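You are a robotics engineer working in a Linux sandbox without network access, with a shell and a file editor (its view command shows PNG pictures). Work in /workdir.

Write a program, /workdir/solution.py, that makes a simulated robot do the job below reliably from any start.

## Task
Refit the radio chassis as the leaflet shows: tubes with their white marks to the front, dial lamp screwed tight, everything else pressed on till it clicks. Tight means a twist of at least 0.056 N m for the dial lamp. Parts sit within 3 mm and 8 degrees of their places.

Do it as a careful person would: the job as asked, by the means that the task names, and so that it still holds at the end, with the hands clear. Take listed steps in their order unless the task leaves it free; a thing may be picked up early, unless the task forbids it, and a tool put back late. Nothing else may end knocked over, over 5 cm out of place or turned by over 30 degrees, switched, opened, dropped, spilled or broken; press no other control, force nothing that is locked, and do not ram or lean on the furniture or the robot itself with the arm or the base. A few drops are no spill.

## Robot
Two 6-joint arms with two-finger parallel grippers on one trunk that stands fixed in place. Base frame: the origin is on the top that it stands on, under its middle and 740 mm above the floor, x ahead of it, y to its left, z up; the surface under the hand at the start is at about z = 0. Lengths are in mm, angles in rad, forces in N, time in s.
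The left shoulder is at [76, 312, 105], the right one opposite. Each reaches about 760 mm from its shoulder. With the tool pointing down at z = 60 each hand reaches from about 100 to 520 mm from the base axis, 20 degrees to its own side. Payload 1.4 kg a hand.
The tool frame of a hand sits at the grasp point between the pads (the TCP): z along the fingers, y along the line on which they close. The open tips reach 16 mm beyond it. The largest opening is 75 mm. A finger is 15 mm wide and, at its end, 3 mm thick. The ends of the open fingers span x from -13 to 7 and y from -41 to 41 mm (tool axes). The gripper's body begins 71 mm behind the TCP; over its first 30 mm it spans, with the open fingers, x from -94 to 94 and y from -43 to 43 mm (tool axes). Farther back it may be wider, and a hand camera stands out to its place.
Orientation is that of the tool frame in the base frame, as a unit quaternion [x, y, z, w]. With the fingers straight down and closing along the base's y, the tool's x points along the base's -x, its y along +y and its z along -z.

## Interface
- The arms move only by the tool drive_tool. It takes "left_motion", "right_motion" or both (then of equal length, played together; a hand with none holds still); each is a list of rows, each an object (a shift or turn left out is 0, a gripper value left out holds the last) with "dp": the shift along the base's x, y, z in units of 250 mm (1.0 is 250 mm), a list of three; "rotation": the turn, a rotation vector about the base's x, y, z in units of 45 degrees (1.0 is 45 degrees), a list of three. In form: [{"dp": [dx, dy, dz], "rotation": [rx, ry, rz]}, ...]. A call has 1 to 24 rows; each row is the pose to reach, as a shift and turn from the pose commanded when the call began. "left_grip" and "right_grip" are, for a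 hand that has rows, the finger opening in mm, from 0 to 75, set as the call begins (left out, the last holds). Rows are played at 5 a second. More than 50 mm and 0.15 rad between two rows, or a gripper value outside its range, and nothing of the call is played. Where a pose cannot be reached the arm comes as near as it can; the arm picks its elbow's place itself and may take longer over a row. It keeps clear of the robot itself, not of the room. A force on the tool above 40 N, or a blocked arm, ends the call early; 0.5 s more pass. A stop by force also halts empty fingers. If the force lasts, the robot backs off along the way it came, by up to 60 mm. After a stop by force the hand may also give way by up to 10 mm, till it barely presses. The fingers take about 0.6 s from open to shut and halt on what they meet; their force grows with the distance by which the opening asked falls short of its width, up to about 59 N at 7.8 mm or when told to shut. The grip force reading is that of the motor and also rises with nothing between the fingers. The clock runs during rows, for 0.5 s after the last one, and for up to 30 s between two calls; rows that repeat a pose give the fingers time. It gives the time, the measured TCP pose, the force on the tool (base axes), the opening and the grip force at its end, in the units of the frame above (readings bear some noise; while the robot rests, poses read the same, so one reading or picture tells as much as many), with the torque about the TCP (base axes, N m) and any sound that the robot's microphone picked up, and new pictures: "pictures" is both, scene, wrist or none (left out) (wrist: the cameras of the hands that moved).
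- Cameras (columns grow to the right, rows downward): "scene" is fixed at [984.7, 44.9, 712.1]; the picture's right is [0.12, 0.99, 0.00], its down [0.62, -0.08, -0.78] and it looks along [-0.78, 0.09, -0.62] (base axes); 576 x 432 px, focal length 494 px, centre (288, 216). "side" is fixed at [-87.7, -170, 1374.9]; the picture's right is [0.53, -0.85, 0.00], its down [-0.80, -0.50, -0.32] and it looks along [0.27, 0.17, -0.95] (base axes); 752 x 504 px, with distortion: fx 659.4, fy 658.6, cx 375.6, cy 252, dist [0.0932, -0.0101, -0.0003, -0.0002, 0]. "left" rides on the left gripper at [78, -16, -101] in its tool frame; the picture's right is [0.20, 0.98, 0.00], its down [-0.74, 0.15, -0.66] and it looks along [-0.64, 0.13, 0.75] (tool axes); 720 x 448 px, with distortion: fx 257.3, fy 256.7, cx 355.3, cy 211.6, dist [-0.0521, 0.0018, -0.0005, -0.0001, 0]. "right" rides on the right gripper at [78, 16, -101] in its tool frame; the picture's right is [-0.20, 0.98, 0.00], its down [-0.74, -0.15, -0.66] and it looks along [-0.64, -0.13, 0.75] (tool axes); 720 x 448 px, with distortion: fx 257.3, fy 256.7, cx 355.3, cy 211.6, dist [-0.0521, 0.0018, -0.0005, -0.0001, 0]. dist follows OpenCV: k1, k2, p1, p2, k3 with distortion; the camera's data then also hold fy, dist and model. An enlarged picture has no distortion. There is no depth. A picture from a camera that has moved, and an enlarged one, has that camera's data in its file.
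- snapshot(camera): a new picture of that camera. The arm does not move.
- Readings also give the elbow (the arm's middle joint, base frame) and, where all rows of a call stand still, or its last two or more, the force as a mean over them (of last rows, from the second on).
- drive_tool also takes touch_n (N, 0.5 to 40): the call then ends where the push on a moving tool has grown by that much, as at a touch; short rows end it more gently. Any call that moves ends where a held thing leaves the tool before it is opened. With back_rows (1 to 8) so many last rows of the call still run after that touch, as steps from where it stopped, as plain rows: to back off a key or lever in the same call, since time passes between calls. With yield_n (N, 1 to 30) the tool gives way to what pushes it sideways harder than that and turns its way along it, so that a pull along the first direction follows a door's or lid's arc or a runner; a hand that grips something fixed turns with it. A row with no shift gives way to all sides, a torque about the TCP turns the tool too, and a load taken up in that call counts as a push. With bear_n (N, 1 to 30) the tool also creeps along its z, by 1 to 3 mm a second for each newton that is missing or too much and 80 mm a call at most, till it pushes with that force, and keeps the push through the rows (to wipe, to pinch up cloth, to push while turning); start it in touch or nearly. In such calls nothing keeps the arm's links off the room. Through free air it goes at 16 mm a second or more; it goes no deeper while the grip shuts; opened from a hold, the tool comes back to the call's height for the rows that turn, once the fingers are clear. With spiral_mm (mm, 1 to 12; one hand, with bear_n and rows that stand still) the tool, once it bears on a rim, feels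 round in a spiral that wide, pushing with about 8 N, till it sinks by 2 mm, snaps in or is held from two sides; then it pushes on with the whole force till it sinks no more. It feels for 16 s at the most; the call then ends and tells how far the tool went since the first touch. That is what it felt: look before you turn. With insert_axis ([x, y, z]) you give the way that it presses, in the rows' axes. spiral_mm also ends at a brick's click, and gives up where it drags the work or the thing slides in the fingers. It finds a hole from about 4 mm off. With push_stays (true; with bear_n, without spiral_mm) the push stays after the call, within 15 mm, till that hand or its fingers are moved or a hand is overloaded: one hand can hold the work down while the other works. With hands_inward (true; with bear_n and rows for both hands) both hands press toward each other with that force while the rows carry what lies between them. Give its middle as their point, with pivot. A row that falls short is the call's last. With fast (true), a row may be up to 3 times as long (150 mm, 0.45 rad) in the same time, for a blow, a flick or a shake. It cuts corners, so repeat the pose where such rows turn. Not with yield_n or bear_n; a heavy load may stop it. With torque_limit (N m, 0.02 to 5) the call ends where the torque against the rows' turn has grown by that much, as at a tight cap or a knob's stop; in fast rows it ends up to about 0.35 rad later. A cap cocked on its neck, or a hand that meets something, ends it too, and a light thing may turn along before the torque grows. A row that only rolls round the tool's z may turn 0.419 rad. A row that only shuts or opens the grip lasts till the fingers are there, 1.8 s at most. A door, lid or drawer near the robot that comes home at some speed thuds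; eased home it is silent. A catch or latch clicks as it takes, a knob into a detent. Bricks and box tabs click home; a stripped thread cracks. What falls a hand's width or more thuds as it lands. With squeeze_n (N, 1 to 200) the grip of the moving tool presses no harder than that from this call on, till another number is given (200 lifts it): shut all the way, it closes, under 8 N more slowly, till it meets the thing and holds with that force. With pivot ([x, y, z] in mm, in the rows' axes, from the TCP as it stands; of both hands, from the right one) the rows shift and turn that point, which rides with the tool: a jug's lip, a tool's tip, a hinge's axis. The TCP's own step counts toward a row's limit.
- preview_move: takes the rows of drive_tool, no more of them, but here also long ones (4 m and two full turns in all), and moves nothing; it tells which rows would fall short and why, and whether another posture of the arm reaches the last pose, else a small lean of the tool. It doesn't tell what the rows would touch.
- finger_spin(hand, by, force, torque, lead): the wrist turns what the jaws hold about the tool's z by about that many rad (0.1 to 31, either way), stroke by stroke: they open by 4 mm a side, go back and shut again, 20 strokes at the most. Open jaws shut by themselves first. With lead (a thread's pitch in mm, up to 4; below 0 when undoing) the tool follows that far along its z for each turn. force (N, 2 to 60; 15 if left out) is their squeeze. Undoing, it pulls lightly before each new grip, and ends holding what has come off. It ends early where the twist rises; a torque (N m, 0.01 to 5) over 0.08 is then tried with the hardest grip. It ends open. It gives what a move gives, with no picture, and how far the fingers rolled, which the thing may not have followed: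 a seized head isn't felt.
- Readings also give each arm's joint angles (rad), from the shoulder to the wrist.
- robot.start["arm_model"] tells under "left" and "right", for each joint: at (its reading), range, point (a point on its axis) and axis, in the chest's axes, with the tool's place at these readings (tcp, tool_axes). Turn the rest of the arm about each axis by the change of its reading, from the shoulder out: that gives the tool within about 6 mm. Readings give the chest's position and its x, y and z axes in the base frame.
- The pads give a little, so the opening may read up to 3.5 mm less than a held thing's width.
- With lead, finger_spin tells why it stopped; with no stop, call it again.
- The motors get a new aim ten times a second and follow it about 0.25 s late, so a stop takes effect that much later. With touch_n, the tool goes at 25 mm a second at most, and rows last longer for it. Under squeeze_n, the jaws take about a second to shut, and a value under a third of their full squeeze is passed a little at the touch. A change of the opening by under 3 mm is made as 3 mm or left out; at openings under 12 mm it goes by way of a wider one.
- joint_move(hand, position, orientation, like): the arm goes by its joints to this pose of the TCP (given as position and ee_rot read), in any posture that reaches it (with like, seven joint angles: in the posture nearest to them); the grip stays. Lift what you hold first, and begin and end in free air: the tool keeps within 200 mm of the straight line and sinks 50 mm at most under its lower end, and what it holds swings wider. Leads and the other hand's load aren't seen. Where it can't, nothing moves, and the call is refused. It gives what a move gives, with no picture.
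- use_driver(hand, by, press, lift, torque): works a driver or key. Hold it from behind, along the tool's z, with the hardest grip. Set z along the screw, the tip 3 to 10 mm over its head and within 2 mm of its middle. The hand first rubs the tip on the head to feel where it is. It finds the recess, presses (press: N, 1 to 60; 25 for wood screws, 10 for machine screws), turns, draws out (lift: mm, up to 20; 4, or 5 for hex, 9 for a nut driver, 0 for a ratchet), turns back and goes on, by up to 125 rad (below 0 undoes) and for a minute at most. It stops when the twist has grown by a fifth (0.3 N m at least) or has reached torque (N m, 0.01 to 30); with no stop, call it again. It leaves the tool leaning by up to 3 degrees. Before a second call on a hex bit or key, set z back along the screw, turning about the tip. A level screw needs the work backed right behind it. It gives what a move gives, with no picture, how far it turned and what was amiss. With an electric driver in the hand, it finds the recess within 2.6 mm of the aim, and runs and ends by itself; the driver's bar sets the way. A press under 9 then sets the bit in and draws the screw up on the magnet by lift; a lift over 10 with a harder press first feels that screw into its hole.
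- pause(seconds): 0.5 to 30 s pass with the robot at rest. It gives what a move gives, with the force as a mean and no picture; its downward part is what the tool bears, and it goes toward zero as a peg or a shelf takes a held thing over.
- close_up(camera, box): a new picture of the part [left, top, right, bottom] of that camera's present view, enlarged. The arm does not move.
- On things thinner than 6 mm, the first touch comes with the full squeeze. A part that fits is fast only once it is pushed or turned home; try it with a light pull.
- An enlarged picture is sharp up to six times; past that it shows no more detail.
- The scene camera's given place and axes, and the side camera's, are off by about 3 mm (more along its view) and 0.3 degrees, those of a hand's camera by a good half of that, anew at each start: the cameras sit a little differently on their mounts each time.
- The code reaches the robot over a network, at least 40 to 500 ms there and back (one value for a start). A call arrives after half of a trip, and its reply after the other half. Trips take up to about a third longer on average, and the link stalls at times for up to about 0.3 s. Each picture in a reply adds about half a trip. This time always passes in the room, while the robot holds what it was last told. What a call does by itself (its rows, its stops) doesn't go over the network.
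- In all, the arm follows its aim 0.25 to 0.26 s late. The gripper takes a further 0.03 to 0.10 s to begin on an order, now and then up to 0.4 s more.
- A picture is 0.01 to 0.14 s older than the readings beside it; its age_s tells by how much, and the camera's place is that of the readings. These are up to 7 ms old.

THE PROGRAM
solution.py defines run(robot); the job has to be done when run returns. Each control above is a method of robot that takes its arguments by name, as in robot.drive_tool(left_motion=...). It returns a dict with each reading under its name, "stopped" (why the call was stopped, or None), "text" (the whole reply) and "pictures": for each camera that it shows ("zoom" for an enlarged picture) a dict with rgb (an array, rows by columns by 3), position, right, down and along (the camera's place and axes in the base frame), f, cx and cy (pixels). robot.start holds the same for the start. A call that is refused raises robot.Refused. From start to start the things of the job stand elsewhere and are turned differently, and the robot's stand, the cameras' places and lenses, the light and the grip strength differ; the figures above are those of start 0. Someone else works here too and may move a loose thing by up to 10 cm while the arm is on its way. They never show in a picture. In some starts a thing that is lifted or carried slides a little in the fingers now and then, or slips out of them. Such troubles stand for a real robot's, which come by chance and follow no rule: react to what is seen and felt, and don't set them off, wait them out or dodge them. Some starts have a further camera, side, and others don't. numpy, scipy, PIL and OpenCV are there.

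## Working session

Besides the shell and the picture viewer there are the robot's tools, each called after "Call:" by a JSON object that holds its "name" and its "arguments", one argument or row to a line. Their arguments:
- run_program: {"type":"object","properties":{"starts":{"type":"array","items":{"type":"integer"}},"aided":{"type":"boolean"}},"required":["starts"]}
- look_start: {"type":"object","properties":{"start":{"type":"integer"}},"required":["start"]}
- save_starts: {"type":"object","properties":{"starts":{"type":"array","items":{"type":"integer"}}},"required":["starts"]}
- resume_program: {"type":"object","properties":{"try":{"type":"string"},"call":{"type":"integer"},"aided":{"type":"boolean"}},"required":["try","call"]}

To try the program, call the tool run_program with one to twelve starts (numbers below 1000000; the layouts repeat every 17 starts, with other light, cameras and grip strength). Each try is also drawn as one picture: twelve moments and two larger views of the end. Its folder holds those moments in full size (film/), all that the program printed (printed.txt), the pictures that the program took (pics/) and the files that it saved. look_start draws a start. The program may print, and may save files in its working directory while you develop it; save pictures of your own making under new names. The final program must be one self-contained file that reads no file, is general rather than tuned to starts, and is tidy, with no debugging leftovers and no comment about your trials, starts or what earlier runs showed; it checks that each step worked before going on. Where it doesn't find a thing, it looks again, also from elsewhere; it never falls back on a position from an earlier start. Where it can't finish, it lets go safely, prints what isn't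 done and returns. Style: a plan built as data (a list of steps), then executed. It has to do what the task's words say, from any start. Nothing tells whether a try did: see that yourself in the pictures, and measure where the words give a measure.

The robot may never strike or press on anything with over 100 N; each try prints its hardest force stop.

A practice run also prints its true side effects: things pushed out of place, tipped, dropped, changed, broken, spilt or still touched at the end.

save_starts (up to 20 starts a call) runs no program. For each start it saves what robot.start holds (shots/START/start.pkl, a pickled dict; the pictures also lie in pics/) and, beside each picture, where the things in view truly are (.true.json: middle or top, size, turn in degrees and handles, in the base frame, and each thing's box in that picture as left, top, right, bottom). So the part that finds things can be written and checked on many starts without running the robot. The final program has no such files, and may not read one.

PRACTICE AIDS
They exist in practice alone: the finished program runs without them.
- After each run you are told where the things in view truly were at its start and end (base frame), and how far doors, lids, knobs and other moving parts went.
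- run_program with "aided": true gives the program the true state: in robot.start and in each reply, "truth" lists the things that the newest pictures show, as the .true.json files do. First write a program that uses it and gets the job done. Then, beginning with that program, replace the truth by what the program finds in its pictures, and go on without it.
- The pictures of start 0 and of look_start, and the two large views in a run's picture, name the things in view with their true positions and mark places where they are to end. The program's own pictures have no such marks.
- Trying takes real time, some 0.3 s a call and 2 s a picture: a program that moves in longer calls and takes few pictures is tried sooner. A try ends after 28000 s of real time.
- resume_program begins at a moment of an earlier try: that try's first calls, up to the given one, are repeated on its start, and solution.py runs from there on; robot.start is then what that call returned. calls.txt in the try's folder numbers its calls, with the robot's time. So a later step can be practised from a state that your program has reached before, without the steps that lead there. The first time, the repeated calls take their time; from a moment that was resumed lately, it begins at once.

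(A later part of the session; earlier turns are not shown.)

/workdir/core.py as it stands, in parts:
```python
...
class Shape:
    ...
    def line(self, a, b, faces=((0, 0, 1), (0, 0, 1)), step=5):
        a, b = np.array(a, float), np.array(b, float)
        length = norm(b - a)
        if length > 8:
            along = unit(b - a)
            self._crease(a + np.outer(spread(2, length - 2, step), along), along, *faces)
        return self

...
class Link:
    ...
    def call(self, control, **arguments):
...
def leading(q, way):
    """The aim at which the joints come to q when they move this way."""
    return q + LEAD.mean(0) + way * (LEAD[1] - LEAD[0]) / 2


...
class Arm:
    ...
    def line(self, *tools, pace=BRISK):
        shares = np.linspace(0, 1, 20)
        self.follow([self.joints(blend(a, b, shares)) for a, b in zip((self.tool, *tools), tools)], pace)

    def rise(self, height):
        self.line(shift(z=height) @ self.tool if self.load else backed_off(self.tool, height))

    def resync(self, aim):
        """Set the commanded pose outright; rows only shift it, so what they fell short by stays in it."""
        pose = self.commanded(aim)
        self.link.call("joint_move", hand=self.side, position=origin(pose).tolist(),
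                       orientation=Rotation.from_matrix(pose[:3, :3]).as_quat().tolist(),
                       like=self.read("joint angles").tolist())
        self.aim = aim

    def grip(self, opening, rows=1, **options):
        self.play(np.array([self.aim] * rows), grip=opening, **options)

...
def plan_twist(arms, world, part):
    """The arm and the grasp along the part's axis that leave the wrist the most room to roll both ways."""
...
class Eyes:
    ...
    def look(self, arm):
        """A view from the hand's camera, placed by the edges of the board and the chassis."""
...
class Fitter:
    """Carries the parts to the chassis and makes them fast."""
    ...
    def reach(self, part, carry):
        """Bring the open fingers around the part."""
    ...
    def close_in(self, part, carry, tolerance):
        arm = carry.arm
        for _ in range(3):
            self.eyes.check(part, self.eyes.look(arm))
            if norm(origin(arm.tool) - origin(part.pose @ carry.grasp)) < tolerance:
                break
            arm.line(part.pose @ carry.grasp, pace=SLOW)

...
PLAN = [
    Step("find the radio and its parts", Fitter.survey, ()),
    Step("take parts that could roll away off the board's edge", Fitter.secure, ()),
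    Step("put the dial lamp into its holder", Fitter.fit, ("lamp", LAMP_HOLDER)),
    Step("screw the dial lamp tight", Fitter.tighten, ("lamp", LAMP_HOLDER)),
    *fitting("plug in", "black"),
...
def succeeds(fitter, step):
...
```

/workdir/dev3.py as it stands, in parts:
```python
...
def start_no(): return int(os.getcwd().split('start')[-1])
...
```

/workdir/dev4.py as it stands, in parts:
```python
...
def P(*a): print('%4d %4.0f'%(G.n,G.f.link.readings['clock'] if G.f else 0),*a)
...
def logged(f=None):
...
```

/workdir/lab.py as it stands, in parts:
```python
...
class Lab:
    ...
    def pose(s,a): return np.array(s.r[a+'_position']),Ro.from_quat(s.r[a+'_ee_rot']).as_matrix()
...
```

```bash
cd /workdir && cat > solution.py <<'E'
import sys,os; os.environ['OMP_NUM_THREADS']=os.environ['OPENBLAS_NUM_THREADS']='1'; sys.path.insert(0,'/workdir')
from dev4 import *
def lamp_test(robot):
    f=Fitter(robot)
    for s in PLAN[:4]: succeeds(f,s)
    part=next(p for p in f.world.parts if p.kind=='lamp'); carry=plan_twist(f.arms,f.world,part); arm=carry.arm
    f.reach(part,carry)
    for tq in (0.08,0.08,0.1,0.1,0.12,0.15,0.2,0.25,0.3,0.4,0.6):
        f.close_in(part,carry,1.2)
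        r=f.link.call('finger_spin',hand=arm.side,by=1.5,force=15,torque=tq,lead=1.8)
        arm.resync(leading(arm.q,0)); arm.grip(37); f.eyes.look(arm)
        P('EXP',tq,r.get('heard'),r['fingers rolled'],[ (t['yaw'],t['centre']) for t in f.link.readings['truth'] if 'lamp' in t['name']])
        if 'crack' in f.link.sounds: break
        arm.line(part.pose@carry.grasp)
    arm.rise(50)
run=logged(lamp_test if start_no()==22 else None) if 'start' in os.getcwd() else logged()
E
python3 -c "import solution"
```

```text
(no output)
```

Call:
{"name": "run_program", "arguments": {
  "starts": [17,41,25,27,28,29,30,100,33,20,21,22],
  "aided": true
}}

```text
start 17: the program ran to its end; ended at 1633 s after 741 calls; force stops 0; side effects: none; picture: runs/018_start17/film.png
truly, at the start (base frame, mm): radio chassis middle [328.0, 129.0, 57.0], turned -86.0 degrees; large glass tube middle [382.0, 497.0, 67.0], turned -88.0 degrees; small glass tube middle [385.0, 432.0, 53.0], turned -68.0 degrees; small glass tube middle [387.0, 368.0, 53.0], turned -103.0 degrees; black metal tube middle [307.0, 495.0, 44.0], turned -113.0 degrees; black metal tube middle [310.0, 430.0, 44.0], turned -78.0 degrees; silver tube shield middle [202.0, -103.0, 28.0], turned 85.0 degrees; silver tube shield middle [403.0, -254.0, 29.0], turned 79.0 degrees; copper coil cover middle [506.0, 66.0, 18.0], turned 6.0 degrees; copper coil cover middle [357.0, -179.0, 27.0], turned -25.0 degrees; cream knob middle [421.0, -144.0, 19.0], turned -178.0 degrees; cream knob middle [186.0, -289.0, 13.0], turned 97.0 degrees; cream knob middle [235.0, -230.0, 19.0], turned 77.0 degrees; dial lamp middle [266.0, 408.0, 17.0], turned 30.0 degrees; brown felt board middle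 [321.0, 125.0, 13.0], turned -88.0 degrees; radio leaflet middle [617.0, 8.0, 133.0], turned -93.0 degrees
truly, at the end (base frame, mm): radio chassis middle [328.0, 129.0, 57.0], turned -86.0 degrees; large glass tube middle [381.0, 205.0, 105.0], turned -86.0 degrees; small glass tube middle [384.0, 145.0, 91.0], turned -86.0 degrees; small glass tube middle [329.0, 4.0, 91.0], turned -86.0 degrees; black metal tube middle [393.0, 35.0, 82.0], turned -86.0 degrees; black metal tube middle [294.0, 267.0, 82.0], turned -86.0 degrees; silver tube shield middle [329.0, 4.0, 94.0], turned 169.0 degrees; silver tube shield middle [385.0, 145.0, 94.0], turned -26.0 degrees; copper coil cover middle [389.0, 89.0, 80.0], turned -42.0 degrees; copper coil cover middle [397.0, -19.0, 80.0], turned 163.0 degrees; cream knob middle [254.0, 189.0, 75.0], turned 136.0 degrees; cream knob middle [264.0, 49.0, 75.0], turned -153.0 degrees; cream knob middle [259.0, 119.0, 75.0], turned 69.0 degrees; dial lamp middle [310.0, 213.0, 75.0], turned -146.0 degrees; brown felt board middle [322.0, 125.0, 13.0], turned -88.0 degrees
0 setbacks | The radio is refitted. | real 2688 cpu 132

start 41: the program ran to its end; ended at 1470 s after 656 calls; force stops 1, the hardest at 40 N; side effects: none; picture: runs/018_start41/film.png
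truly, at the start (base frame, mm): radio chassis middle [355.0, 34.0, 57.0], turned -91.0 degrees; large glass tube middle [424.0, 402.0, 67.0], turned -91.0 degrees; small glass tube middle [423.0, 337.0, 53.0], turned -71.0 degrees; small glass tube middle [422.0, 272.0, 53.0], turned -106.0 degrees; black metal tube middle [349.0, 404.0, 44.0], turned -116.0 degrees; black metal tube middle [348.0, 339.0, 44.0], turned -81.0 degrees; silver tube shield middle [386.0, -379.0, 28.0], turned 2.0 degrees; silver tube shield middle [453.0, -299.0, 29.0], turned 50.0 degrees; copper coil cover middle [345.0, -209.0, 27.0], turned 113.0 degrees; copper coil cover middle [203.0, -396.0, 24.0], turned -138.0 degrees; cream knob middle [349.0, -307.0, 19.0], turned 101.0 degrees; cream knob middle [199.0, -263.0, 16.0], turned -11.0 degrees; cream knob middle [261.0, -330.0, 19.0], turned -91.0 degrees; dial lamp middle [273.0, 315.0, 33.0], turned -91.0 degrees; brown felt board middle [343.0, 34.0, 13.0], turned -91.0 degrees; radio leaflet middle [620.0, -21.0, 133.0], turned -91.0 degrees
truly, at the end (base frame, mm): radio chassis middle [355.0, 34.0, 57.0], turned -91.0 degrees; large glass tube middle [414.0, 105.0, 105.0], turned -91.0 degrees; small glass tube middle [413.0, 45.0, 91.0], turned -91.0 degrees; small glass tube middle [344.0, -91.0, 91.0], turned -91.0 degrees; black metal tube middle [334.0, 174.0, 82.0], turned -91.0 degrees; black metal tube middle [410.0, -65.0, 82.0], turned -91.0 degrees; silver tube shield middle [345.0, -91.0, 94.0], turned -63.0 degrees; silver tube shield middle [413.0, 45.0, 94.0], turned -126.0 degrees; copper coil cover middle [410.0, -119.0, 80.0], turned -56.0 degrees; copper coil cover middle [412.0, -11.0, 80.0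], turned -149.0 degrees; cream knob middle [285.0, 30.0, 75.0], turned -142.0 degrees; cream knob middle [284.0, -40.0, 75.0], turned -171.0 degrees; cream knob middle [286.0, 100.0, 75.0], turned -64.0 degrees; dial lamp middle [345.0, 119.0, 75.0], turned -86.0 degrees
3 setbacks | The radio is refitted. | real 2512 cpu 101

start 25: the program ran to its end; ended at 914 s after 244 calls; force stops 0; side effects: none; picture: runs/018_start25/film.png
truly, at the start (base frame, mm): radio chassis middle [352.0, -70.0, 57.0], turned -90.0 degrees; large glass tube middle [415.0, 300.0, 67.0], turned -90.0 degrees; small glass tube middle [415.0, 235.0, 53.0], turned -70.0 degrees; small glass tube middle [415.0, 170.0, 53.0], turned -105.0 degrees; black metal tube middle [340.0, 300.0, 44.0], turned -115.0 degrees; black metal tube middle [340.0, 235.0, 44.0], turned -80.0 degrees; silver tube shield middle [605.0, -403.0, 20.0], turned 24.0 degrees; silver tube shield middle [219.0, -242.0, 29.0], turned 27.0 degrees; copper coil cover middle [308.0, -511.0, 18.0], turned -81.0 degrees; copper coil cover middle [461.0, -322.0, 27.0], turned 23.0 degrees; cream knob middle [281.0, -290.0, 19.0], turned 38.0 degrees; cream knob middle [202.0, -389.0, 16.0], turned 110.0 degrees; cream knob middle [130.0, -437.0, 10.0], turned 0.0 degrees; dial lamp middle [265.0, 210.0, 33.0], turned -90.0 degrees; brown felt board middle [340.0, -70.0, 13.0], turned -90.0 degrees; radio leaflet middle [608.0, -23.0, 133.0], turned -88.0 degrees
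truly, at the end (base frame, mm): radio chassis middle [338.0, -79.0, 57.0], turned -85.0 degrees; large glass tube middle [415.0, 300.0, 67.0], turned -90.0 degrees; small glass tube middle [415.0, 235.0, 53.0], turned -70.0 degrees; small glass tube middle [415.0, 170.0, 53.0], turned -105.0 degrees; black metal tube middle [340.0, 300.0, 44.0], turned -115.0 degrees; black metal tube middle [340.0, 235.0, 44.0], turned -80.0 degrees; silver tube shield middle [605.0, -403.0, 20.0], turned 24.0 degrees; silver tube shield middle [219.0, -241.0, 29.0], turned 30.0 degrees; copper coil cover middle [308.0, -511.0, 18.0], turned -81.0 degrees; copper coil cover middle [462.0, -322.0, 27.0], turned 23.0 degrees; cream knob middle [281.0, -290.0, 19.0], turned 38.0 degrees; cream knob middle [201.0, -390.0, 16.0], turned 110.0 degrees; cream knob middle [130.0, -437.0, 10.0], turned 0.0 degrees; dial lamp middle [319.0, 4.0, 80.0], turned 67.0 degrees; radio leaflet middle [608.0, -23.0, 133.0], turned -88.0 degrees; brown felt board middle [340.0, -70.0, 13.0], turned -90.0 degrees
2 setbacks | ValueError: attempt to get argmin of an empty sequence | real 1505 cpu 71

start 27: the program ran to its end; ended at 821 s after 410 calls; force stops 0; side effects: rd can0 is still touched; picture: runs/018_start27/film.png
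truly, at the start (base frame, mm): radio chassis middle [357.0, 149.0, 57.0], turned -90.0 degrees; large glass tube middle [421.0, 519.0, 67.0], turned -90.0 degrees; small glass tube middle [421.0, 454.0, 53.0], turned -70.0 degrees; small glass tube middle [421.0, 389.0, 53.0], turned -105.0 degrees; black metal tube middle [346.0, 519.0, 44.0], turned -115.0 degrees; black metal tube middle [346.0, 454.0, 44.0], turned -80.0 degrees; silver tube shield middle [473.0, -249.0, 28.0], turned -108.0 degrees; silver tube shield middle [278.0, -96.0, 29.0], turned -56.0 degrees; copper coil cover middle [214.0, -66.0, 27.0], turned -107.0 degrees; copper coil cover middle [368.0, -220.0, 27.0], turned 119.0 degrees; cream knob middle [203.0, 209.0, 15.0], turned 124.0 degrees; cream knob middle [135.0, -209.0, 10.0], turned 26.0 degrees; cream knob middle [243.0, -215.0, 19.0], turned -19.0 degrees; dial lamp middle [302.0, 436.0, 17.0], turned -158.0 degrees; brown felt board middle [345.0, 149.0, 13.0], turned -90.0 degrees; radio leaflet middle [611.0, 93.0, 133.0], turned -89.0 degrees
truly, at the end (base frame, mm): radio chassis middle [357.0, 149.0, 57.0], turned -90.0 degrees; large glass tube middle [415.0, 221.0, 105.0], turned -90.0 degrees; small glass tube middle [415.0, 161.0, 91.0], turned -90.0 degrees; small glass tube middle [349.0, 24.0, 91.0], turned -90.0 degrees; black metal tube middle [415.0, 51.0, 82.0], turned -90.0 degrees; black metal tube middle [333.0, 289.0, 82.0], turned -90.0 degrees; silver tube shield middle [300.0, -64.0, 54.0], turned -74.0 degrees; silver tube shield middle [268.0, -159.0, 29.0], turned 2.0 degrees; copper coil cover middle [172.0, 117.0, 49.0], turned -180.0 degrees; copper coil cover middle [369.0, -220.0, 27.0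], turned 119.0 degrees; cream knob middle [202.0, 209.0, 15.0], turned 124.0 degrees; cream knob middle [135.0, -209.0, 10.0], turned 26.0 degrees; cream knob middle [243.0, -217.0, 19.0], turned -22.0 degrees; dial lamp middle [346.0, 234.0, 75.0], turned -69.0 degrees; brown felt board middle [345.0, 149.0, 13.0], turned -90.0 degrees; radio leaflet middle [611.0, 93.0, 133.0], turned -89.0 degrees
13 setbacks | Not done: put down what is held and take the hands clear. | real 1416 cpu 70

start 28: the program ran to its end; ended at 366 s after 166 calls; force stops 0; side effects: none; picture: runs/018_start28/film.png
truly, at the start (base frame, mm): radio chassis middle [361.0, 100.0, 57.0], turned -90.0 degrees; large glass tube middle [421.0, 471.0, 67.0], turned -90.0 degrees; small glass tube middle [421.0, 406.0, 53.0], turned -70.0 degrees; small glass tube middle [422.0, 341.0, 53.0], turned -105.0 degrees; black metal tube middle [346.0, 470.0, 44.0], turned -115.0 degrees; black metal tube middle [346.0, 405.0, 44.0], turned -80.0 degrees; silver tube shield middle [475.0, -137.0, 28.0], turned 77.0 degrees; silver tube shield middle [265.0, -126.0, 29.0], turned 145.0 degrees; copper coil cover middle [428.0, -263.0, 27.0], turned 102.0 degrees; copper coil cover middle [221.0, 37.0, 27.0], turned 64.0 degrees; cream knob middle [351.0, -133.0, 19.0], turned -139.0 degrees; cream knob middle [149.0, -241.0, 10.0], turned -8.0 degrees; cream knob middle [118.0, -180.0, 10.0], turned 61.0 degrees; dial lamp middle [302.0, 360.0, 17.0], turned -142.0 degrees; brown felt board middle [349.0, 100.0, 13.0], turned -90.0 degrees; radio leaflet middle [613.0, 152.0, 133.0], turned -87.0 degrees
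truly, at the end (base frame, mm): radio chassis middle [361.0, 100.0, 57.0], turned -90.0 degrees; large glass tube middle [421.0, 471.0, 67.0], turned -90.0 degrees; small glass tube middle [421.0, 406.0, 53.0], turned -70.0 degrees; small glass tube middle [422.0, 341.0, 53.0], turned -105.0 degrees; black metal tube middle [346.0, 470.0, 44.0], turned -115.0 degrees; black metal tube middle [346.0, 405.0, 44.0], turned -80.0 degrees; silver tube shield middle [153.0, -32.0, 20.0], turned -158.0 degrees; silver tube shield middle [265.0, -126.0, 29.0], turned 145.0 degrees; copper coil cover middle [428.0, -263.0, 27.0], turned 102.0 degrees; copper coil cover middle [153.0, 102.0, 18.0], turned -114.0 degrees; cream knob middle [351.0, -133.0, 19.0], turned -139.0 degrees; cream knob middle [149.0, -241.0, 10.0], turned -8.0 degrees; cream knob middle [118.0, -180.0, 10.0], turned 61.0 degrees; dial lamp middle [163.0, 253.0, 8.0], turned -1.0 degrees
6 setbacks | Not done: press on knob 3 of 3. | real 577 cpu 65

start 29: the program ran to its end; ended at 1421 s after 721 calls; force stops 0; side effects: none; picture: runs/018_start29/film.png
truly, at the start (base frame, mm): radio chassis middle [300.0, 183.0, 57.0], turned -89.0 degrees; large glass tube middle [365.0, 550.0, 67.0], turned -90.0 degrees; small glass tube middle [365.0, 485.0, 53.0], turned -70.0 degrees; small glass tube middle [365.0, 420.0, 53.0], turned -105.0 degrees; black metal tube middle [290.0, 550.0, 44.0], turned -115.0 degrees; black metal tube middle [290.0, 485.0, 44.0], turned -80.0 degrees; silver tube shield middle [170.0, -32.0, 29.0], turned 146.0 degrees; silver tube shield middle [305.0, -215.0, 29.0], turned -77.0 degrees; copper coil cover middle [163.0, 53.0,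 27.0], turned 17.0 degrees; copper coil cover middle [374.0, -86.0, 27.0], turned 23.0 degrees; cream knob middle [273.0, -44.0, 19.0], turned -126.0 degrees; cream knob middle [213.0, -212.0, 19.0], turned 170.0 degrees; cream knob middle [59.0, -142.0, 10.0], turned -119.0 degrees; dial lamp middle [215.0, 460.0, 33.0], turned -90.0 degrees; brown felt board middle [290.0, 180.0, 13.0], turned -90.0 degrees; radio leaflet middle [572.0, 110.0, 133.0], turned -90.0 degrees
truly, at the end (base frame, mm): radio chassis middle [300.0, 183.0, 57.0], turned -89.0 degrees; large glass tube middle [356.0, 256.0, 105.0], turned -89.0 degrees; small glass tube middle [357.0, 196.0, 91.0], turned -89.0 degrees; small glass tube middle [293.0, 58.0, 92.0], turned -89.0 degrees; black metal tube middle [360.0, 86.0, 82.0], turned -89.0 degrees; black metal tube middle [273.0, 322.0, 82.0], turned -89.0 degrees; silver tube shield middle [294.0, 58.0, 94.0], turned -29.0 degrees; silver tube shield middle [358.0, 196.0, 94.0], turned -155.0 degrees; copper coil cover middle [359.0, 140.0, 80.0], turned 138.0 degrees; copper coil cover middle [361.0, 32.0, 80.0], turned -81.0 degrees; cream knob middle [229.0, 246.0, 75.0], turned -95.0 degrees; cream knob middle [231.0, 106.0, 75.0], turned -175.0 degrees; cream knob middle [230.0, 176.0, 75.0], turned 177.0 degrees; dial lamp middle [286.0, 267.0, 75.0], turned 148.0 degrees; brown felt board middle [290.0, 180.0, 13.0], turned -90.0 degrees
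1 setbacks | The radio is refitted. | real 2467 cpu 131

start 30: the program ran to its end; ended at 1129 s after 456 calls; force stops 0; side effects: rd can0 is still touched; picture: runs/018_start30/film.png
truly, at the start (base frame, mm): radio chassis middle [352.0, 30.0, 57.0], turned -90.0 degrees; large glass tube middle [415.0, 400.0, 67.0], turned -90.0 degrees; small glass tube middle [415.0, 335.0, 53.0], turned -70.0 degrees; small glass tube middle [415.0, 270.0, 53.0], turned -105.0 degrees; black metal tube middle [340.0, 400.0, 44.0], turned -115.0 degrees; black metal tube middle [340.0, 335.0, 44.0], turned -80.0 degrees; silver tube shield middle [477.0, -192.0, 27.0], turned 52.0 degrees; silver tube shield middle [252.0, -400.0, 27.0], turned -139.0 degrees; copper coil cover middle [482.0, -262.0, 24.0], turned -28.0 degrees; copper coil cover middle [440.0, -367.0, 27.0], turned -2.0 degrees; cream knob middle [337.0, -213.0, 19.0], turned -174.0 degrees; cream knob middle [148.0, -248.0, 10.0], turned 149.0 degrees; cream knob middle [199.0, -336.0, 15.0], turned -128.0 degrees; dial lamp middle [265.0, 310.0, 33.0], turned -90.0 degrees; brown felt board middle [340.0, 30.0, 13.0], turned -90.0 degrees; radio leaflet middle [625.0, 20.0, 133.0], turned -89.0 degrees
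truly, at the end (base frame, mm): radio chassis middle [352.0, 30.0, 57.0], turned -90.0 degrees; large glass tube middle [410.0, 102.0, 105.0], turned -90.0 degrees; small glass tube middle [409.0, 42.0, 91.0], turned -90.0 degrees; small glass tube middle [344.0, -95.0, 91.0], turned -90.0 degrees; black metal tube middle [410.0, -68.0, 82.0], turned -90.0 degrees; black metal tube middle [328.0, 170.0, 82.0], turned -90.0 degrees; silver tube shield middle [405.0, -303.0, 54.0], turned 120.0 degrees; silver tube shield middle [287.0, -361.0, 54.0], turned -134.0 degrees; copper coil cover middle [164.0, 122.0, 45.0], turned -134.0 degrees; copper coil cover middle [440.0, -367.0, 27.0], turned -2.0 degrees; cream knob middle [337.0, -213.0, 19.0], turned -174.0 degrees; cream knob middle [148.0, -248.0, 10.0], turned 149.0 degrees; cream knob middle [199.0, -336.0, 15.0], turned -128.0 degrees; dial lamp middle [340.0, 115.0, 75.0], turned 1.0 degrees; brown felt board middle [340.0, 30.0, 13.0], turned -90.0 degrees
12 setbacks | Not done: put down what is held and take the hands clear. | real 1833 cpu 101

start 100: the program ran to its end; ended at 1217 s after 490 calls; force stops 0; side effects: none; picture: runs/018_start100/film.png
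truly, at the start (base frame, mm): radio chassis middle [352.0, 230.0, 57.0], turned -90.0 degrees; large glass tube middle [415.0, 600.0, 67.0], turned -90.0 degrees; small glass tube middle [415.0, 535.0, 53.0], turned -70.0 degrees; small glass tube middle [415.0, 470.0, 53.0], turned -105.0 degrees; black metal tube middle [340.0, 600.0, 44.0], turned -115.0 degrees; black metal tube middle [340.0, 535.0, 44.0], turned -80.0 degrees; silver tube shield middle [473.0, -112.0, 28.0], turned 49.0 degrees; silver tube shield middle [433.0, -40.0, 29.0], turned -7.0 degrees; copper coil cover middle [332.0, -110.0, 27.0], turned -155.0 degrees; copper coil cover middle [440.0, -173.0, 27.0], turned 157.0 degrees; cream knob middle [269.0, -30.0, 19.0], turned 119.0 degrees; cream knob middle [110.0, -149.0, 10.0], turned -124.0 degrees; cream knob middle [232.0, -148.0, 19.0], turned -84.0 degrees; dial lamp middle [265.0, 510.0, 33.0], turned -90.0 degrees; brown felt board middle [340.0, 230.0, 13.0], turned -90.0 degrees
truly, at the end (base frame, mm): radio chassis middle [352.0, 230.0, 57.0], turned -90.0 degrees; large glass tube middle [409.0, 302.0, 105.0], turned -90.0 degrees; small glass tube middle [409.0, 242.0, 91.0], turned -90.0 degrees; small glass tube middle [343.0, 105.0, 91.0], turned -90.0 degrees; black metal tube middle [409.0, 132.0, 82.0], turned -90.0 degrees; black metal tube middle [327.0, 370.0, 82.0], turned -90.0 degrees; silver tube shield middle [169.0, 118.0, 45.0], turned 123.0 degrees; silver tube shield middle [433.0, -40.0, 29.0], turned -7.0 degrees; copper coil cover middle [410.0, 186.0, 80.0], turned -80.0 degrees; copper coil cover middle [410.0, 78.0, 80.0], turned -29.0 degrees; cream knob middle [269.0, -30.0, 19.0], turned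 119.0 degrees; cream knob middle [110.0, -149.0, 10.0], turned -124.0 degrees; cream knob middle [232.0, -148.0, 19.0], turned -84.0 degrees; dial lamp middle [340.0, 315.0, 75.0], turned -87.0 degrees; brown felt board middle [340.0, 230.0, 13.0], turned -90.0 degrees
6 setbacks | Not done: press on knob 3 of 3. | real 1935 cpu 85

start 33: the program ran to its end; ended at 1546 s after 674 calls; force stops 2, the hardest at 40 N; side effects: none; picture: runs/018_start33/film.png
truly, at the start (base frame, mm): radio chassis middle [369.0, 42.0, 57.0], turned -90.0 degrees; large glass tube middle [431.0, 412.0, 67.0], turned -90.0 degrees; small glass tube middle [431.0, 347.0, 53.0], turned -70.0 degrees; small glass tube middle [431.0, 282.0, 53.0], turned -105.0 degrees; black metal tube middle [356.0, 412.0, 44.0], turned -115.0 degrees; black metal tube middle [356.0, 347.0, 44.0], turned -80.0 degrees; silver tube shield middle [422.0, -210.0, 29.0], turned 30.0 degrees; silver tube shield middle [452.0, -348.0, 29.0], turned 16.0 degrees; copper coil cover middle [344.0, -210.0, 27.0], turned -26.0 degrees; copper coil cover middle [260.0, -199.0, 27.0], turned 84.0 degrees; cream knob middle [384.0, -357.0, 19.0], turned 69.0 degrees; cream knob middle [148.0, -280.0, 10.0], turned -6.0 degrees; cream knob middle [203.0, -373.0, 10.0], turned 32.0 degrees; dial lamp middle [281.0, 322.0, 33.0], turned -90.0 degrees; brown felt board middle [357.0, 42.0, 13.0], turned -90.0 degrees; radio leaflet middle [612.0, -31.0, 133.0], turned -88.0 degrees
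truly, at the end (base frame, mm): radio chassis middle [369.0, 42.0, 57.0], turned -90.0 degrees; large glass tube middle [427.0, 114.0, 105.0], turned -90.0 degrees; small glass tube middle [427.0, 54.0, 91.0], turned -90.0 degrees; small glass tube middle [361.0, -83.0, 92.0], turned -90.0 degrees; black metal tube middle [344.0, 182.0, 82.0], turned -90.0 degrees; black metal tube middle [427.0, -56.0, 82.0], turned -90.0 degrees; silver tube shield middle [427.0, 54.0, 94.0], turned -165.0 degrees; silver tube shield middle [361.0, -83.0, 94.0], turned -120.0 degrees; copper coil cover middle [428.0, -110.0, 80.0], turned -76.0 degrees; copper coil cover middle [427.0, -2.0, 80.0], turned -171.0 degrees; cream knob middle [299.0, 37.0, 75.0], turned -142.0 degrees; cream knob middle [148.0, -280.0, 10.0], turned -6.0 degrees; dial lamp middle [357.0, 127.0, 75.0], turned -176.0 degrees
6 setbacks | Not done: press on knob 3 of 3. | real 2556 cpu 115

start 20: the program ran to its end; ended at 1367 s after 658 calls; force stops 0; side effects: none; picture: runs/018_start20/film.png
truly, at the start (base frame, mm): radio chassis middle [352.0, 130.0, 57.0], turned -90.0 degrees; large glass tube middle [415.0, 500.0, 67.0], turned -90.0 degrees; small glass tube middle [415.0, 435.0, 53.0], turned -70.0 degrees; small glass tube middle [415.0, 370.0, 53.0], turned -105.0 degrees; black metal tube middle [340.0, 500.0, 44.0], turned -115.0 degrees; black metal tube middle [340.0, 435.0, 44.0], turned -80.0 degrees; silver tube shield middle [346.0, -98.0, 29.0], turned -1.0 degrees; silver tube shield middle [598.0, -127.0, 20.0], turned -177.0 degrees; copper coil cover middle [398.0, -268.0, 27.0], turned -45.0 degrees; copper coil cover middle [296.0,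 -213.0, 27.0], turned -39.0 degrees; cream knob middle [200.0, -98.0, 16.0], turned -153.0 degrees; cream knob middle [259.0, -278.0, 19.0], turned 46.0 degrees; cream knob middle [215.0, -200.0, 19.0], turned -133.0 degrees; dial lamp middle [265.0, 410.0, 33.0], turned -90.0 degrees; brown felt board middle [340.0, 130.0, 13.0], turned -90.0 degrees
truly, at the end (base frame, mm): radio chassis middle [352.0, 130.0, 57.0], turned -90.0 degrees; large glass tube middle [411.0, 202.0, 105.0], turned -90.0 degrees; small glass tube middle [409.0, 142.0, 91.0], turned -90.0 degrees; small glass tube middle [344.0, 5.0, 91.0], turned -90.0 degrees; black metal tube middle [410.0, 32.0, 82.0], turned -90.0 degrees; black metal tube middle [328.0, 270.0, 82.0], turned -90.0 degrees; silver tube shield middle [344.0, 5.0, 94.0], turned 179.0 degrees; silver tube shield middle [410.0, 142.0, 94.0], turned -130.0 degrees; copper coil cover middle [410.0, 86.0, 80.0], turned 112.0 degrees; copper coil cover middle [410.0, -22.0, 80.0], turned -39.0 degrees; cream knob middle [282.0, 195.0, 75.0], turned 23.0 degrees; cream knob middle [282.0, 125.0, 75.0], turned 123.0 degrees; cream knob middle [282.0, 55.0, 75.0], turned -102.0 degrees; dial lamp middle [340.0, 215.0, 75.0], turned -150.0 degrees
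0 setbacks | The radio is refitted. | real 2443 cpu 97

start 21: the program ran to its end; ended at 1370 s after 634 calls; force stops 0; side effects: none; picture: runs/018_start21/film.png
truly, at the start (base frame, mm): radio chassis middle [302.0, 130.0, 57.0], turned -90.0 degrees; large glass tube middle [365.0, 500.0, 67.0], turned -90.0 degrees; small glass tube middle [365.0, 435.0, 53.0], turned -70.0 degrees; small glass tube middle [365.0, 370.0, 53.0], turned -105.0 degrees; black metal tube middle [290.0, 500.0, 44.0], turned -115.0 degrees; black metal tube middle [290.0, 435.0, 44.0], turned -80.0 degrees; silver tube shield middle [428.0, -83.0, 27.0], turned 50.0 degrees; silver tube shield middle [346.0, -270.0, 29.0], turned -16.0 degrees; copper coil cover middle [421.0, -224.0, 27.0], turned 135.0 degrees; copper coil cover middle [358.0, -95.0, 27.0], turned 39.0 degrees; cream knob middle [190.0, -120.0, 19.0], turned 160.0 degrees; cream knob middle [186.0, -253.0, 19.0], turned 86.0 degrees; cream knob middle [78.0, -150.0, 10.0], turned 4.0 degrees; dial lamp middle [215.0, 410.0, 33.0], turned -90.0 degrees; brown felt board middle [290.0, 130.0, 13.0], turned -90.0 degrees
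truly, at the end (base frame, mm): radio chassis middle [302.0, 130.0, 57.0], turned -90.0 degrees; large glass tube middle [359.0, 203.0, 105.0], turned -90.0 degrees; small glass tube middle [359.0, 143.0, 91.0], turned -90.0 degrees; small glass tube middle [293.0, 5.0, 91.0], turned -90.0 degrees; black metal tube middle [360.0, 33.0, 82.0], turned -90.0 degrees; black metal tube middle [277.0, 270.0, 82.0], turned -90.0 degrees; silver tube shield middle [294.0, 5.0, 94.0], turned -3.0 degrees; silver tube shield middle [360.0, 143.0, 94.0], turned -164.0 degrees; copper coil cover middle [360.0, 87.0, 80.0], turned 178.0 degrees; copper coil cover middle [360.0, -21.0, 80.0], turned -25.0 degrees; cream knob middle [232.0, 195.0, 75.0], turned -156.0 degrees; cream knob middle [232.0, 55.0, 75.0], turned 132.0 degrees; cream knob middle [232.0, 125.0, 75.0], turned -26.0 degrees; dial lamp middle [290.0, 215.0, 76.0], turned -25.0 degrees; brown felt board middle [290.0, 130.0, 13.0], turned -90.0 degrees
2 setbacks | The radio is refitted. | real 2258 cpu 100

start 22: the program ran to its end; ended at 736 s after 226 calls; force stops 0; side effects: none; picture: runs/018_start22/film.png
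truly, at the start (base frame, mm): radio chassis middle [354.0, 40.0, 57.0], turned -93.0 degrees; large glass tube middle [436.0, 407.0, 67.0], turned -93.0 degrees; small glass tube middle [433.0, 342.0, 53.0], turned -73.0 degrees; small glass tube middle [429.0, 277.0, 53.0], turned -108.0 degrees; black metal tube middle [361.0, 410.0, 44.0], turned -118.0 degrees; black metal tube middle [358.0, 346.0, 44.0], turned -83.0 degrees; silver tube shield middle [443.0, -264.0, 29.0], turned -167.0 degrees; silver tube shield middle [438.0, -348.0, 28.0], turned -115.0 degrees; copper coil cover middle [331.0, -340.0, 27.0], turned -164.0 degrees; copper coil cover middle [336.0, -208.0, 27.0], turned 143.0 degrees; cream knob middle [231.0, -178.0, 19.0], turned -126.0 degrees; cream knob middle [217.0, -257.0, 19.0], turned -159.0 degrees; cream knob middle [205.0, -380.0, 17.0], turned 153.0 degrees; dial lamp middle [282.0, 324.0, 33.0], turned -93.0 degrees; brown felt board middle [342.0, 41.0, 13.0], turned -93.0 degrees; radio leaflet middle [621.0, 7.0, 133.0], turned -92.0 degrees
truly, at the end (base frame, mm): radio chassis middle [354.0, 41.0, 57.0], turned -93.0 degrees; large glass tube middle [436.0, 407.0, 67.0], turned -93.0 degrees; small glass tube middle [433.0, 342.0, 53.0], turned -73.0 degrees; small glass tube middle [429.0, 277.0, 53.0], turned -108.0 degrees; black metal tube middle [361.0, 411.0, 44.0], turned -118.0 degrees; black metal tube middle [358.0, 346.0, 44.0], turned -83.0 degrees; silver tube shield middle [443.0, -264.0, 29.0], turned -167.0 degrees; silver tube shield middle [438.0, -348.0, 28.0], turned -115.0 degrees; copper coil cover middle [331.0, -340.0, 27.0], turned -164.0 degrees; copper coil cover middle [336.0,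 -208.0, 27.0], turned 143.0 degrees; cream knob middle [230.0, -177.0, 19.0], turned -126.0 degrees; cream knob middle [217.0, -257.0, 19.0], turned -159.0 degrees; cream knob middle [205.0, -380.0, 16.0], turned 153.0 degrees; dial lamp middle [346.0, 126.0, 75.0], turned 103.0 degrees; brown felt board middle [342.0, 41.0, 13.0], turned -93.0 degrees; radio leaflet middle [621.0, 7.0, 133.0], turned -92.0 degrees
0 setbacks |  223  725 EXP 0.6 None 1.501 [(103.0, [346.0, 126.0, 75.0])] | real 1185 cpu 42
```

```bash
cd /workdir; grep -E "finger_spin|EXP" runs/018_start22/log.txt | cut -c1-200; for s in 17 41 25 27 28 29 30 100 33 20 21; do echo "== $s"; grep -E "Setback|slid|SLID|stopped in|thud|reach|Error|crack" runs/018_start$s/log.txt | cut -c1-220 | head -14; done
```

```text
  65  204    [finger_spin] fingers rolled: 3.491 | strokes: 5
  74  232    [finger_spin] fingers rolled: 3.491 | strokes: 3
  80  270    [finger_spin] fingers rolled: 3.491 | strokes: 5
  87  298    [finger_spin] fingers rolled: 0.087 | strokes: 2 | stopped: the twist at the wrist rose to the torque asked for
  92  395    [finger_spin] fingers rolled: 2.601 | strokes: 6 | stopped: the twist at the wrist rose to the torque asked for
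  97  420    [finger_spin] fingers rolled: 3.491 | strokes: 3
 108  462    [finger_spin] fingers rolled: 2.112 | strokes: 4 | stopped: the twist at the wrist rose to the torque asked for
 114  484    [finger_spin] fingers rolled: 0.105 | strokes: 2 | stopped: the twist at the wrist rose to the torque asked for
 130  511    [finger_spin] fingers rolled: 0.087 | strokes: 2 | stopped: the twist at the wrist rose to the torque asked for
 133  513 EXP 0.08 None 0.087 [(103.0, [346.0, 126.0, 75.0])]
 136  528    [finger_spin] fingers rolled: 0.0 | strokes: 2 | stopped: the twist at the wrist rose to the torque asked for
 139  530 EXP 0.08 None 0.0 [(103.0, [346.0, 126.0, 75.0])]
 142  546    [finger_spin] fingers rolled: 0.07 | strokes: 2 | stopped: the twist at the wrist rose to the torque asked for
 145  548 EXP 0.1 None 0.07 [(103.0, [346.0, 126.0, 75.0])]
 148  563    [finger_spin] fingers rolled: 0.052 | strokes: 2 | stopped: the twist at the wrist rose to the torque asked for
 151  565 EXP 0.1 None 0.052 [(103.0, [346.0, 126.0, 75.0])]
 156  583    [finger_spin] fingers rolled: 0.07 | strokes: 2 | stopped: the twist at the wrist rose to the torque asked for
 159  585 EXP 0.12 None 0.07 [(104.0, [346.0, 126.0, 75.0])]
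 167  604    [finger_spin] fingers rolled: 0.087 | strokes: 2 | stopped: the twist at the wrist rose to the torque asked for
 170  606 EXP 0.15 None 0.087 [(103.0, [346.0, 126.0, 75.0])]
 175  632    [finger_spin] fingers rolled: 0.576 | strokes: 2 | stopped: the twist at the wrist rose to the torque asked for
 178  634 EXP 0.2 None 0.576 [(104.0, [346.0, 126.0, 75.0])]
 186  650    [finger_spin] fingers rolled: 1.501 | strokes: 2
 189  653 EXP 0.25 None 1.501 [(103.0, [346.0, 126.0, 75.0])]
 197  675    [finger_spin] fingers rolled: 1.501 | strokes: 2
 200  677 EXP 0.3 None 1.501 [(103.0, [346.0, 126.0, 75.0])]
 208  699    [finger_spin] fingers rolled: 1.501 | strokes: 2
 211  701 EXP 0.4 None 1.501 [(103.0, [346.0, 126.0, 75.0])]
 220  723    [finger_spin] fingers rolled: 1.501 | strokes: 2
 223  725 EXP 0.6 None 1.501 [(103.0, [346.0, 126.0, 75.0])]
== 17
== 41
 301  828    [drive_tool] heard: snap | stopped in row 5 (left hand): the force on the tool passed its limit at 40 N (the readings are from after the stop); the commanded pose is now the measured one
 605 1378    [drive_tool] right hand out of reach, approached as far as the arm can: row 12 (row 12: the arm would meet the robot's body; short by 4.0 mm and 0.087 rad)
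Setback in 'press on knob 3 of 3': a pose was out of reach.
 609 1383    [drive_tool] right hand out of reach, approached as far as the arm can: row 2 (row 2: the arm would meet the robot's body; short by 4.0 mm and 0.0 rad)
Setback in 'press on knob 3 of 3': a pose was out of reach.
 618 1402    [drive_tool] right hand out of reach, approached as far as the arm can: row 19 (row 19: the arm would meet the robot's body; short by 22.0 mm and 0.017 rad)
Setback in 'press on knob 3 of 3': a pose was out of reach.
== 25
Setback in 'screw the dial lamp tight': the lamp did not get tight.
Setback in 'screw the dial lamp tight': the dial lamp is not where it was.
ValueError: attempt to get argmin of an empty sequence
== 27
 114  247    [drive_tool] left hand out of reach, approached as far as the arm can: row 6 (row 6: the arm would meet the robot's body; short by 7.0 mm and 0.0 rad)
Setback in 'put the dial lamp into its holder': a pose was out of reach.
 386  802    [drive_tool] left hand out of reach, approached as far as the arm can: row 1 (row 1: the arm would meet the robot's body; short by 2.0 mm and 0.105 rad)
Setback in 'press on coil cover 1 of 2': a pose was out of reach.
 390  807    [drive_tool] left hand out of reach, approached as far as the arm can: row 4 (row 4: the arm would meet the robot's body; short by 10.0 mm and 0.157 rad)
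Setback in 'press on coil cover 1 of 2': a pose was out of reach.
 394  812    [drive_tool] left hand out of reach, approached as far as the arm can: row 3 (row 3: the arm would meet the robot's body; short by 7.0 mm and 0.052 rad)
Setback in 'press on coil cover 1 of 2': a pose was out of reach.
 401  820    [drive_tool] left hand out of reach, approached as far as the arm can: row 3 (row 3: the arm would meet the robot's body; short by 8.0 mm and 0.0 rad)
Setback in 'press on coil cover 1 of 2': joint_move was refused: it found no way there; nothing moved.
Setback in 'press on coil cover 1 of 2': joint_move was refused: it found no way there; nothing moved.
Setback in 'press on coil cover 1 of 2': joint_move was refused: it found no way there; nothing moved.
Setback in 'put down what is held and take the hands clear': joint_move was refused: it found no way there; nothing moved.
Setback in 'put down what is held and take the hands clear': joint_move was refused: it found no way there; nothing moved.
== 28
Setback in 'put the dial lamp into its holder': no hand can get at the dial lamp.
 125  279    [drive_tool] left hand out of reach, approached as far as the arm can: row 21 (row 21: the arm would meet the robot's body; short by 1.0 mm and 0.087 rad)
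Setback in 'put the dial lamp into its holder': a pose was out of reach.
 134  297    [drive_tool] left hand out of reach, approached as far as the arm can: row 13 (row 13: the arm would meet the robot's body; short by 2.0 mm and 0.14 rad)
Setback in 'put the dial lamp into its holder': a pose was out of reach.
 143  318    [drive_tool] left hand out of reach, approached as far as the arm can: row 13 (row 13: the arm would meet the robot's body; short by 1.0 mm and 0.14 rad)
Setback in 'put the dial lamp into its holder': a pose was out of reach.
 152  337    [drive_tool] left hand out of reach, approached as far as the arm can: row 6 (row 6: the arm would meet the robot's body; short by 8.0 mm and 0.122 rad)
Setback in 'put the dial lamp into its holder': a pose was out of reach.
 161  356    [drive_tool] left hand out of reach, approached as far as the arm can: row 11 (row 11: the arm would meet the robot's body; short by 2.0 mm and 0.105 rad)
Setback in 'put the dial lamp into its holder': a pose was out of reach.
== 29
  28   75    [drive_tool] the left forearm leant on something, up to 13 N | stopped in row 18 (left hand): the arm was blocked; the commanded pose is now the measured one
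Setback in 'find the radio and its parts': stopped in row 18 (left hand): the arm was blocked; the commanded pose is now the measured one.
== 30
 435 1114    [drive_tool] left hand out of reach, approached as far as the arm can: row 6 (row 6: the arm would meet the robot's body; short by 4.0 mm and 0.122 rad)
Setback in 'press on coil cover 1 of 2': a pose was out of reach.
 439 1119    [drive_tool] left hand out of reach, approached as far as the arm can: row 2 (row 2: the arm would meet the robot's body; short by 6.0 mm and 0.052 rad)
Setback in 'press on coil cover 1 of 2': a pose was out of reach.
 446 1128    [drive_tool] left hand out of reach, approached as far as the arm can: row 3 (row 3: the arm would meet the robot's body; short by 3.0 mm and 0.0 rad)
Setback in 'press on coil cover 1 of 2': joint_move was refused: it found no way there; nothing moved.
Setback in 'press on coil cover 1 of 2': joint_move was refused: it found no way there; nothing moved.
Setback in 'press on coil cover 1 of 2': joint_move was refused: it found no way there; nothing moved.
Setback in 'press on coil cover 1 of 2': joint_move was refused: it found no way there; nothing moved.
Setback in 'put down what is held and take the hands clear': joint_move was refused: it found no way there; nothing moved.
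Setback in 'put down what is held and take the hands clear': joint_move was refused: it found no way there; nothing moved.
Setback in 'put down what is held and take the hands clear': joint_move was refused: it found no way there; nothing moved.
Setback in 'put down what is held and take the hands clear': joint_move was refused: it found no way there; nothing moved.
Setback in 'put down what is held and take the hands clear': joint_move was refused: it found no way there; nothing moved.
== 100
Setback in 'press on tube shield 1 of 2': joint_move was refused: it found no way there; nothing moved.
 459 1165    [drive_tool] left hand out of reach, approached as far as the arm can: row 2 (row 2: the arm would meet the robot's body; short by 13.0 mm and 0.017 rad)
Setback in 'press on tube shield 1 of 2': a pose was out of reach.
 463 1171    [drive_tool] left hand out of reach, approached as far as the arm can: row 1 (row 1: the arm would meet the robot's body; short by 7.0 mm and 0.0 rad)
Setback in 'press on tube shield 1 of 2': a pose was out of reach.
 467 1177    [drive_tool] left hand out of reach, approached as far as the arm can: row 1 (row 1: the arm would meet the robot's body; short by 9.0 mm and 0.017 rad)
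Setback in 'press on tube shield 1 of 2': a pose was out of reach.
 470 1181    [drive_tool] left hand out of reach, approached as far as the arm can: row 1 (row 1: the arm would meet the robot's body; short by 14.0 mm and 0.017 rad)
Setback in 'press on tube shield 1 of 2': a pose was out of reach.
 473 1185    [drive_tool] left hand out of reach, approached as far as the arm can: row 1 (row 1: the arm would meet the robot's body; short by 14.0 mm and 0.017 rad)
Setback in 'press on tube shield 1 of 2': a pose was out of reach.
== 33
 225  669    [drive_tool] heard: snap | stopped in row 5 (left hand): the force on the tool passed its limit at 40 N (the readings are from after the stop); the commanded pose is now the measured one
 296  786    [drive_tool] heard: snap | stopped in row 5 (left hand): the force on the tool passed its limit at 40 N (the readings are from after the stop); the commanded pose is now the measured one
 626 1457    [drive_tool] right hand out of reach, approached as far as the arm can: row 6 (row 6: the arm would meet the robot's body; short by 5.0 mm and 0.105 rad)
Setback in 'press on knob 3 of 3': a pose was out of reach.
 635 1475    [drive_tool] right hand out of reach, approached as far as the arm can: row 19 (row 19: the arm would meet the robot's body; short by 10.0 mm and 0.017 rad)
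Setback in 'press on knob 3 of 3': a pose was out of reach.
 642 1487    [drive_tool] right hand out of reach, approached as far as the arm can: row 2 (row 2: the arm would meet the robot's body; short by 8.0 mm and 0.122 rad)
Setback in 'press on knob 3 of 3': a pose was out of reach.
 651 1501    [drive_tool] right hand out of reach, approached as far as the arm can: row 2 (row 2: the arm would meet the robot's body; short by 13.0 mm and 0.035 rad)
Setback in 'press on knob 3 of 3': a pose was out of reach.
 660 1517    [drive_tool] right hand out of reach, approached as far as the arm can: row 8 (row 8: the arm would meet the robot's body; short by 4.0 mm and 0.14 rad)
Setback in 'press on knob 3 of 3': a pose was out of reach.
 669 1536    [drive_tool] right hand out of reach, approached as far as the arm can: row 2 (row 2: the arm would meet the robot's body; short by 13.0 mm and 0.035 rad)
Setback in 'press on knob 3 of 3': a pose was out of reach.
== 20
== 21
Setback in 'press on knob 2 of 3': there is no free path.
 592 1291    [drive_tool] right hand out of reach, approached as far as the arm can: row 19 (row 19: the arm would meet the robot's body; short by 8.0 mm and 0.0 rad)
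Setback in 'press on knob 3 of 3': a pose was out of reach.
```

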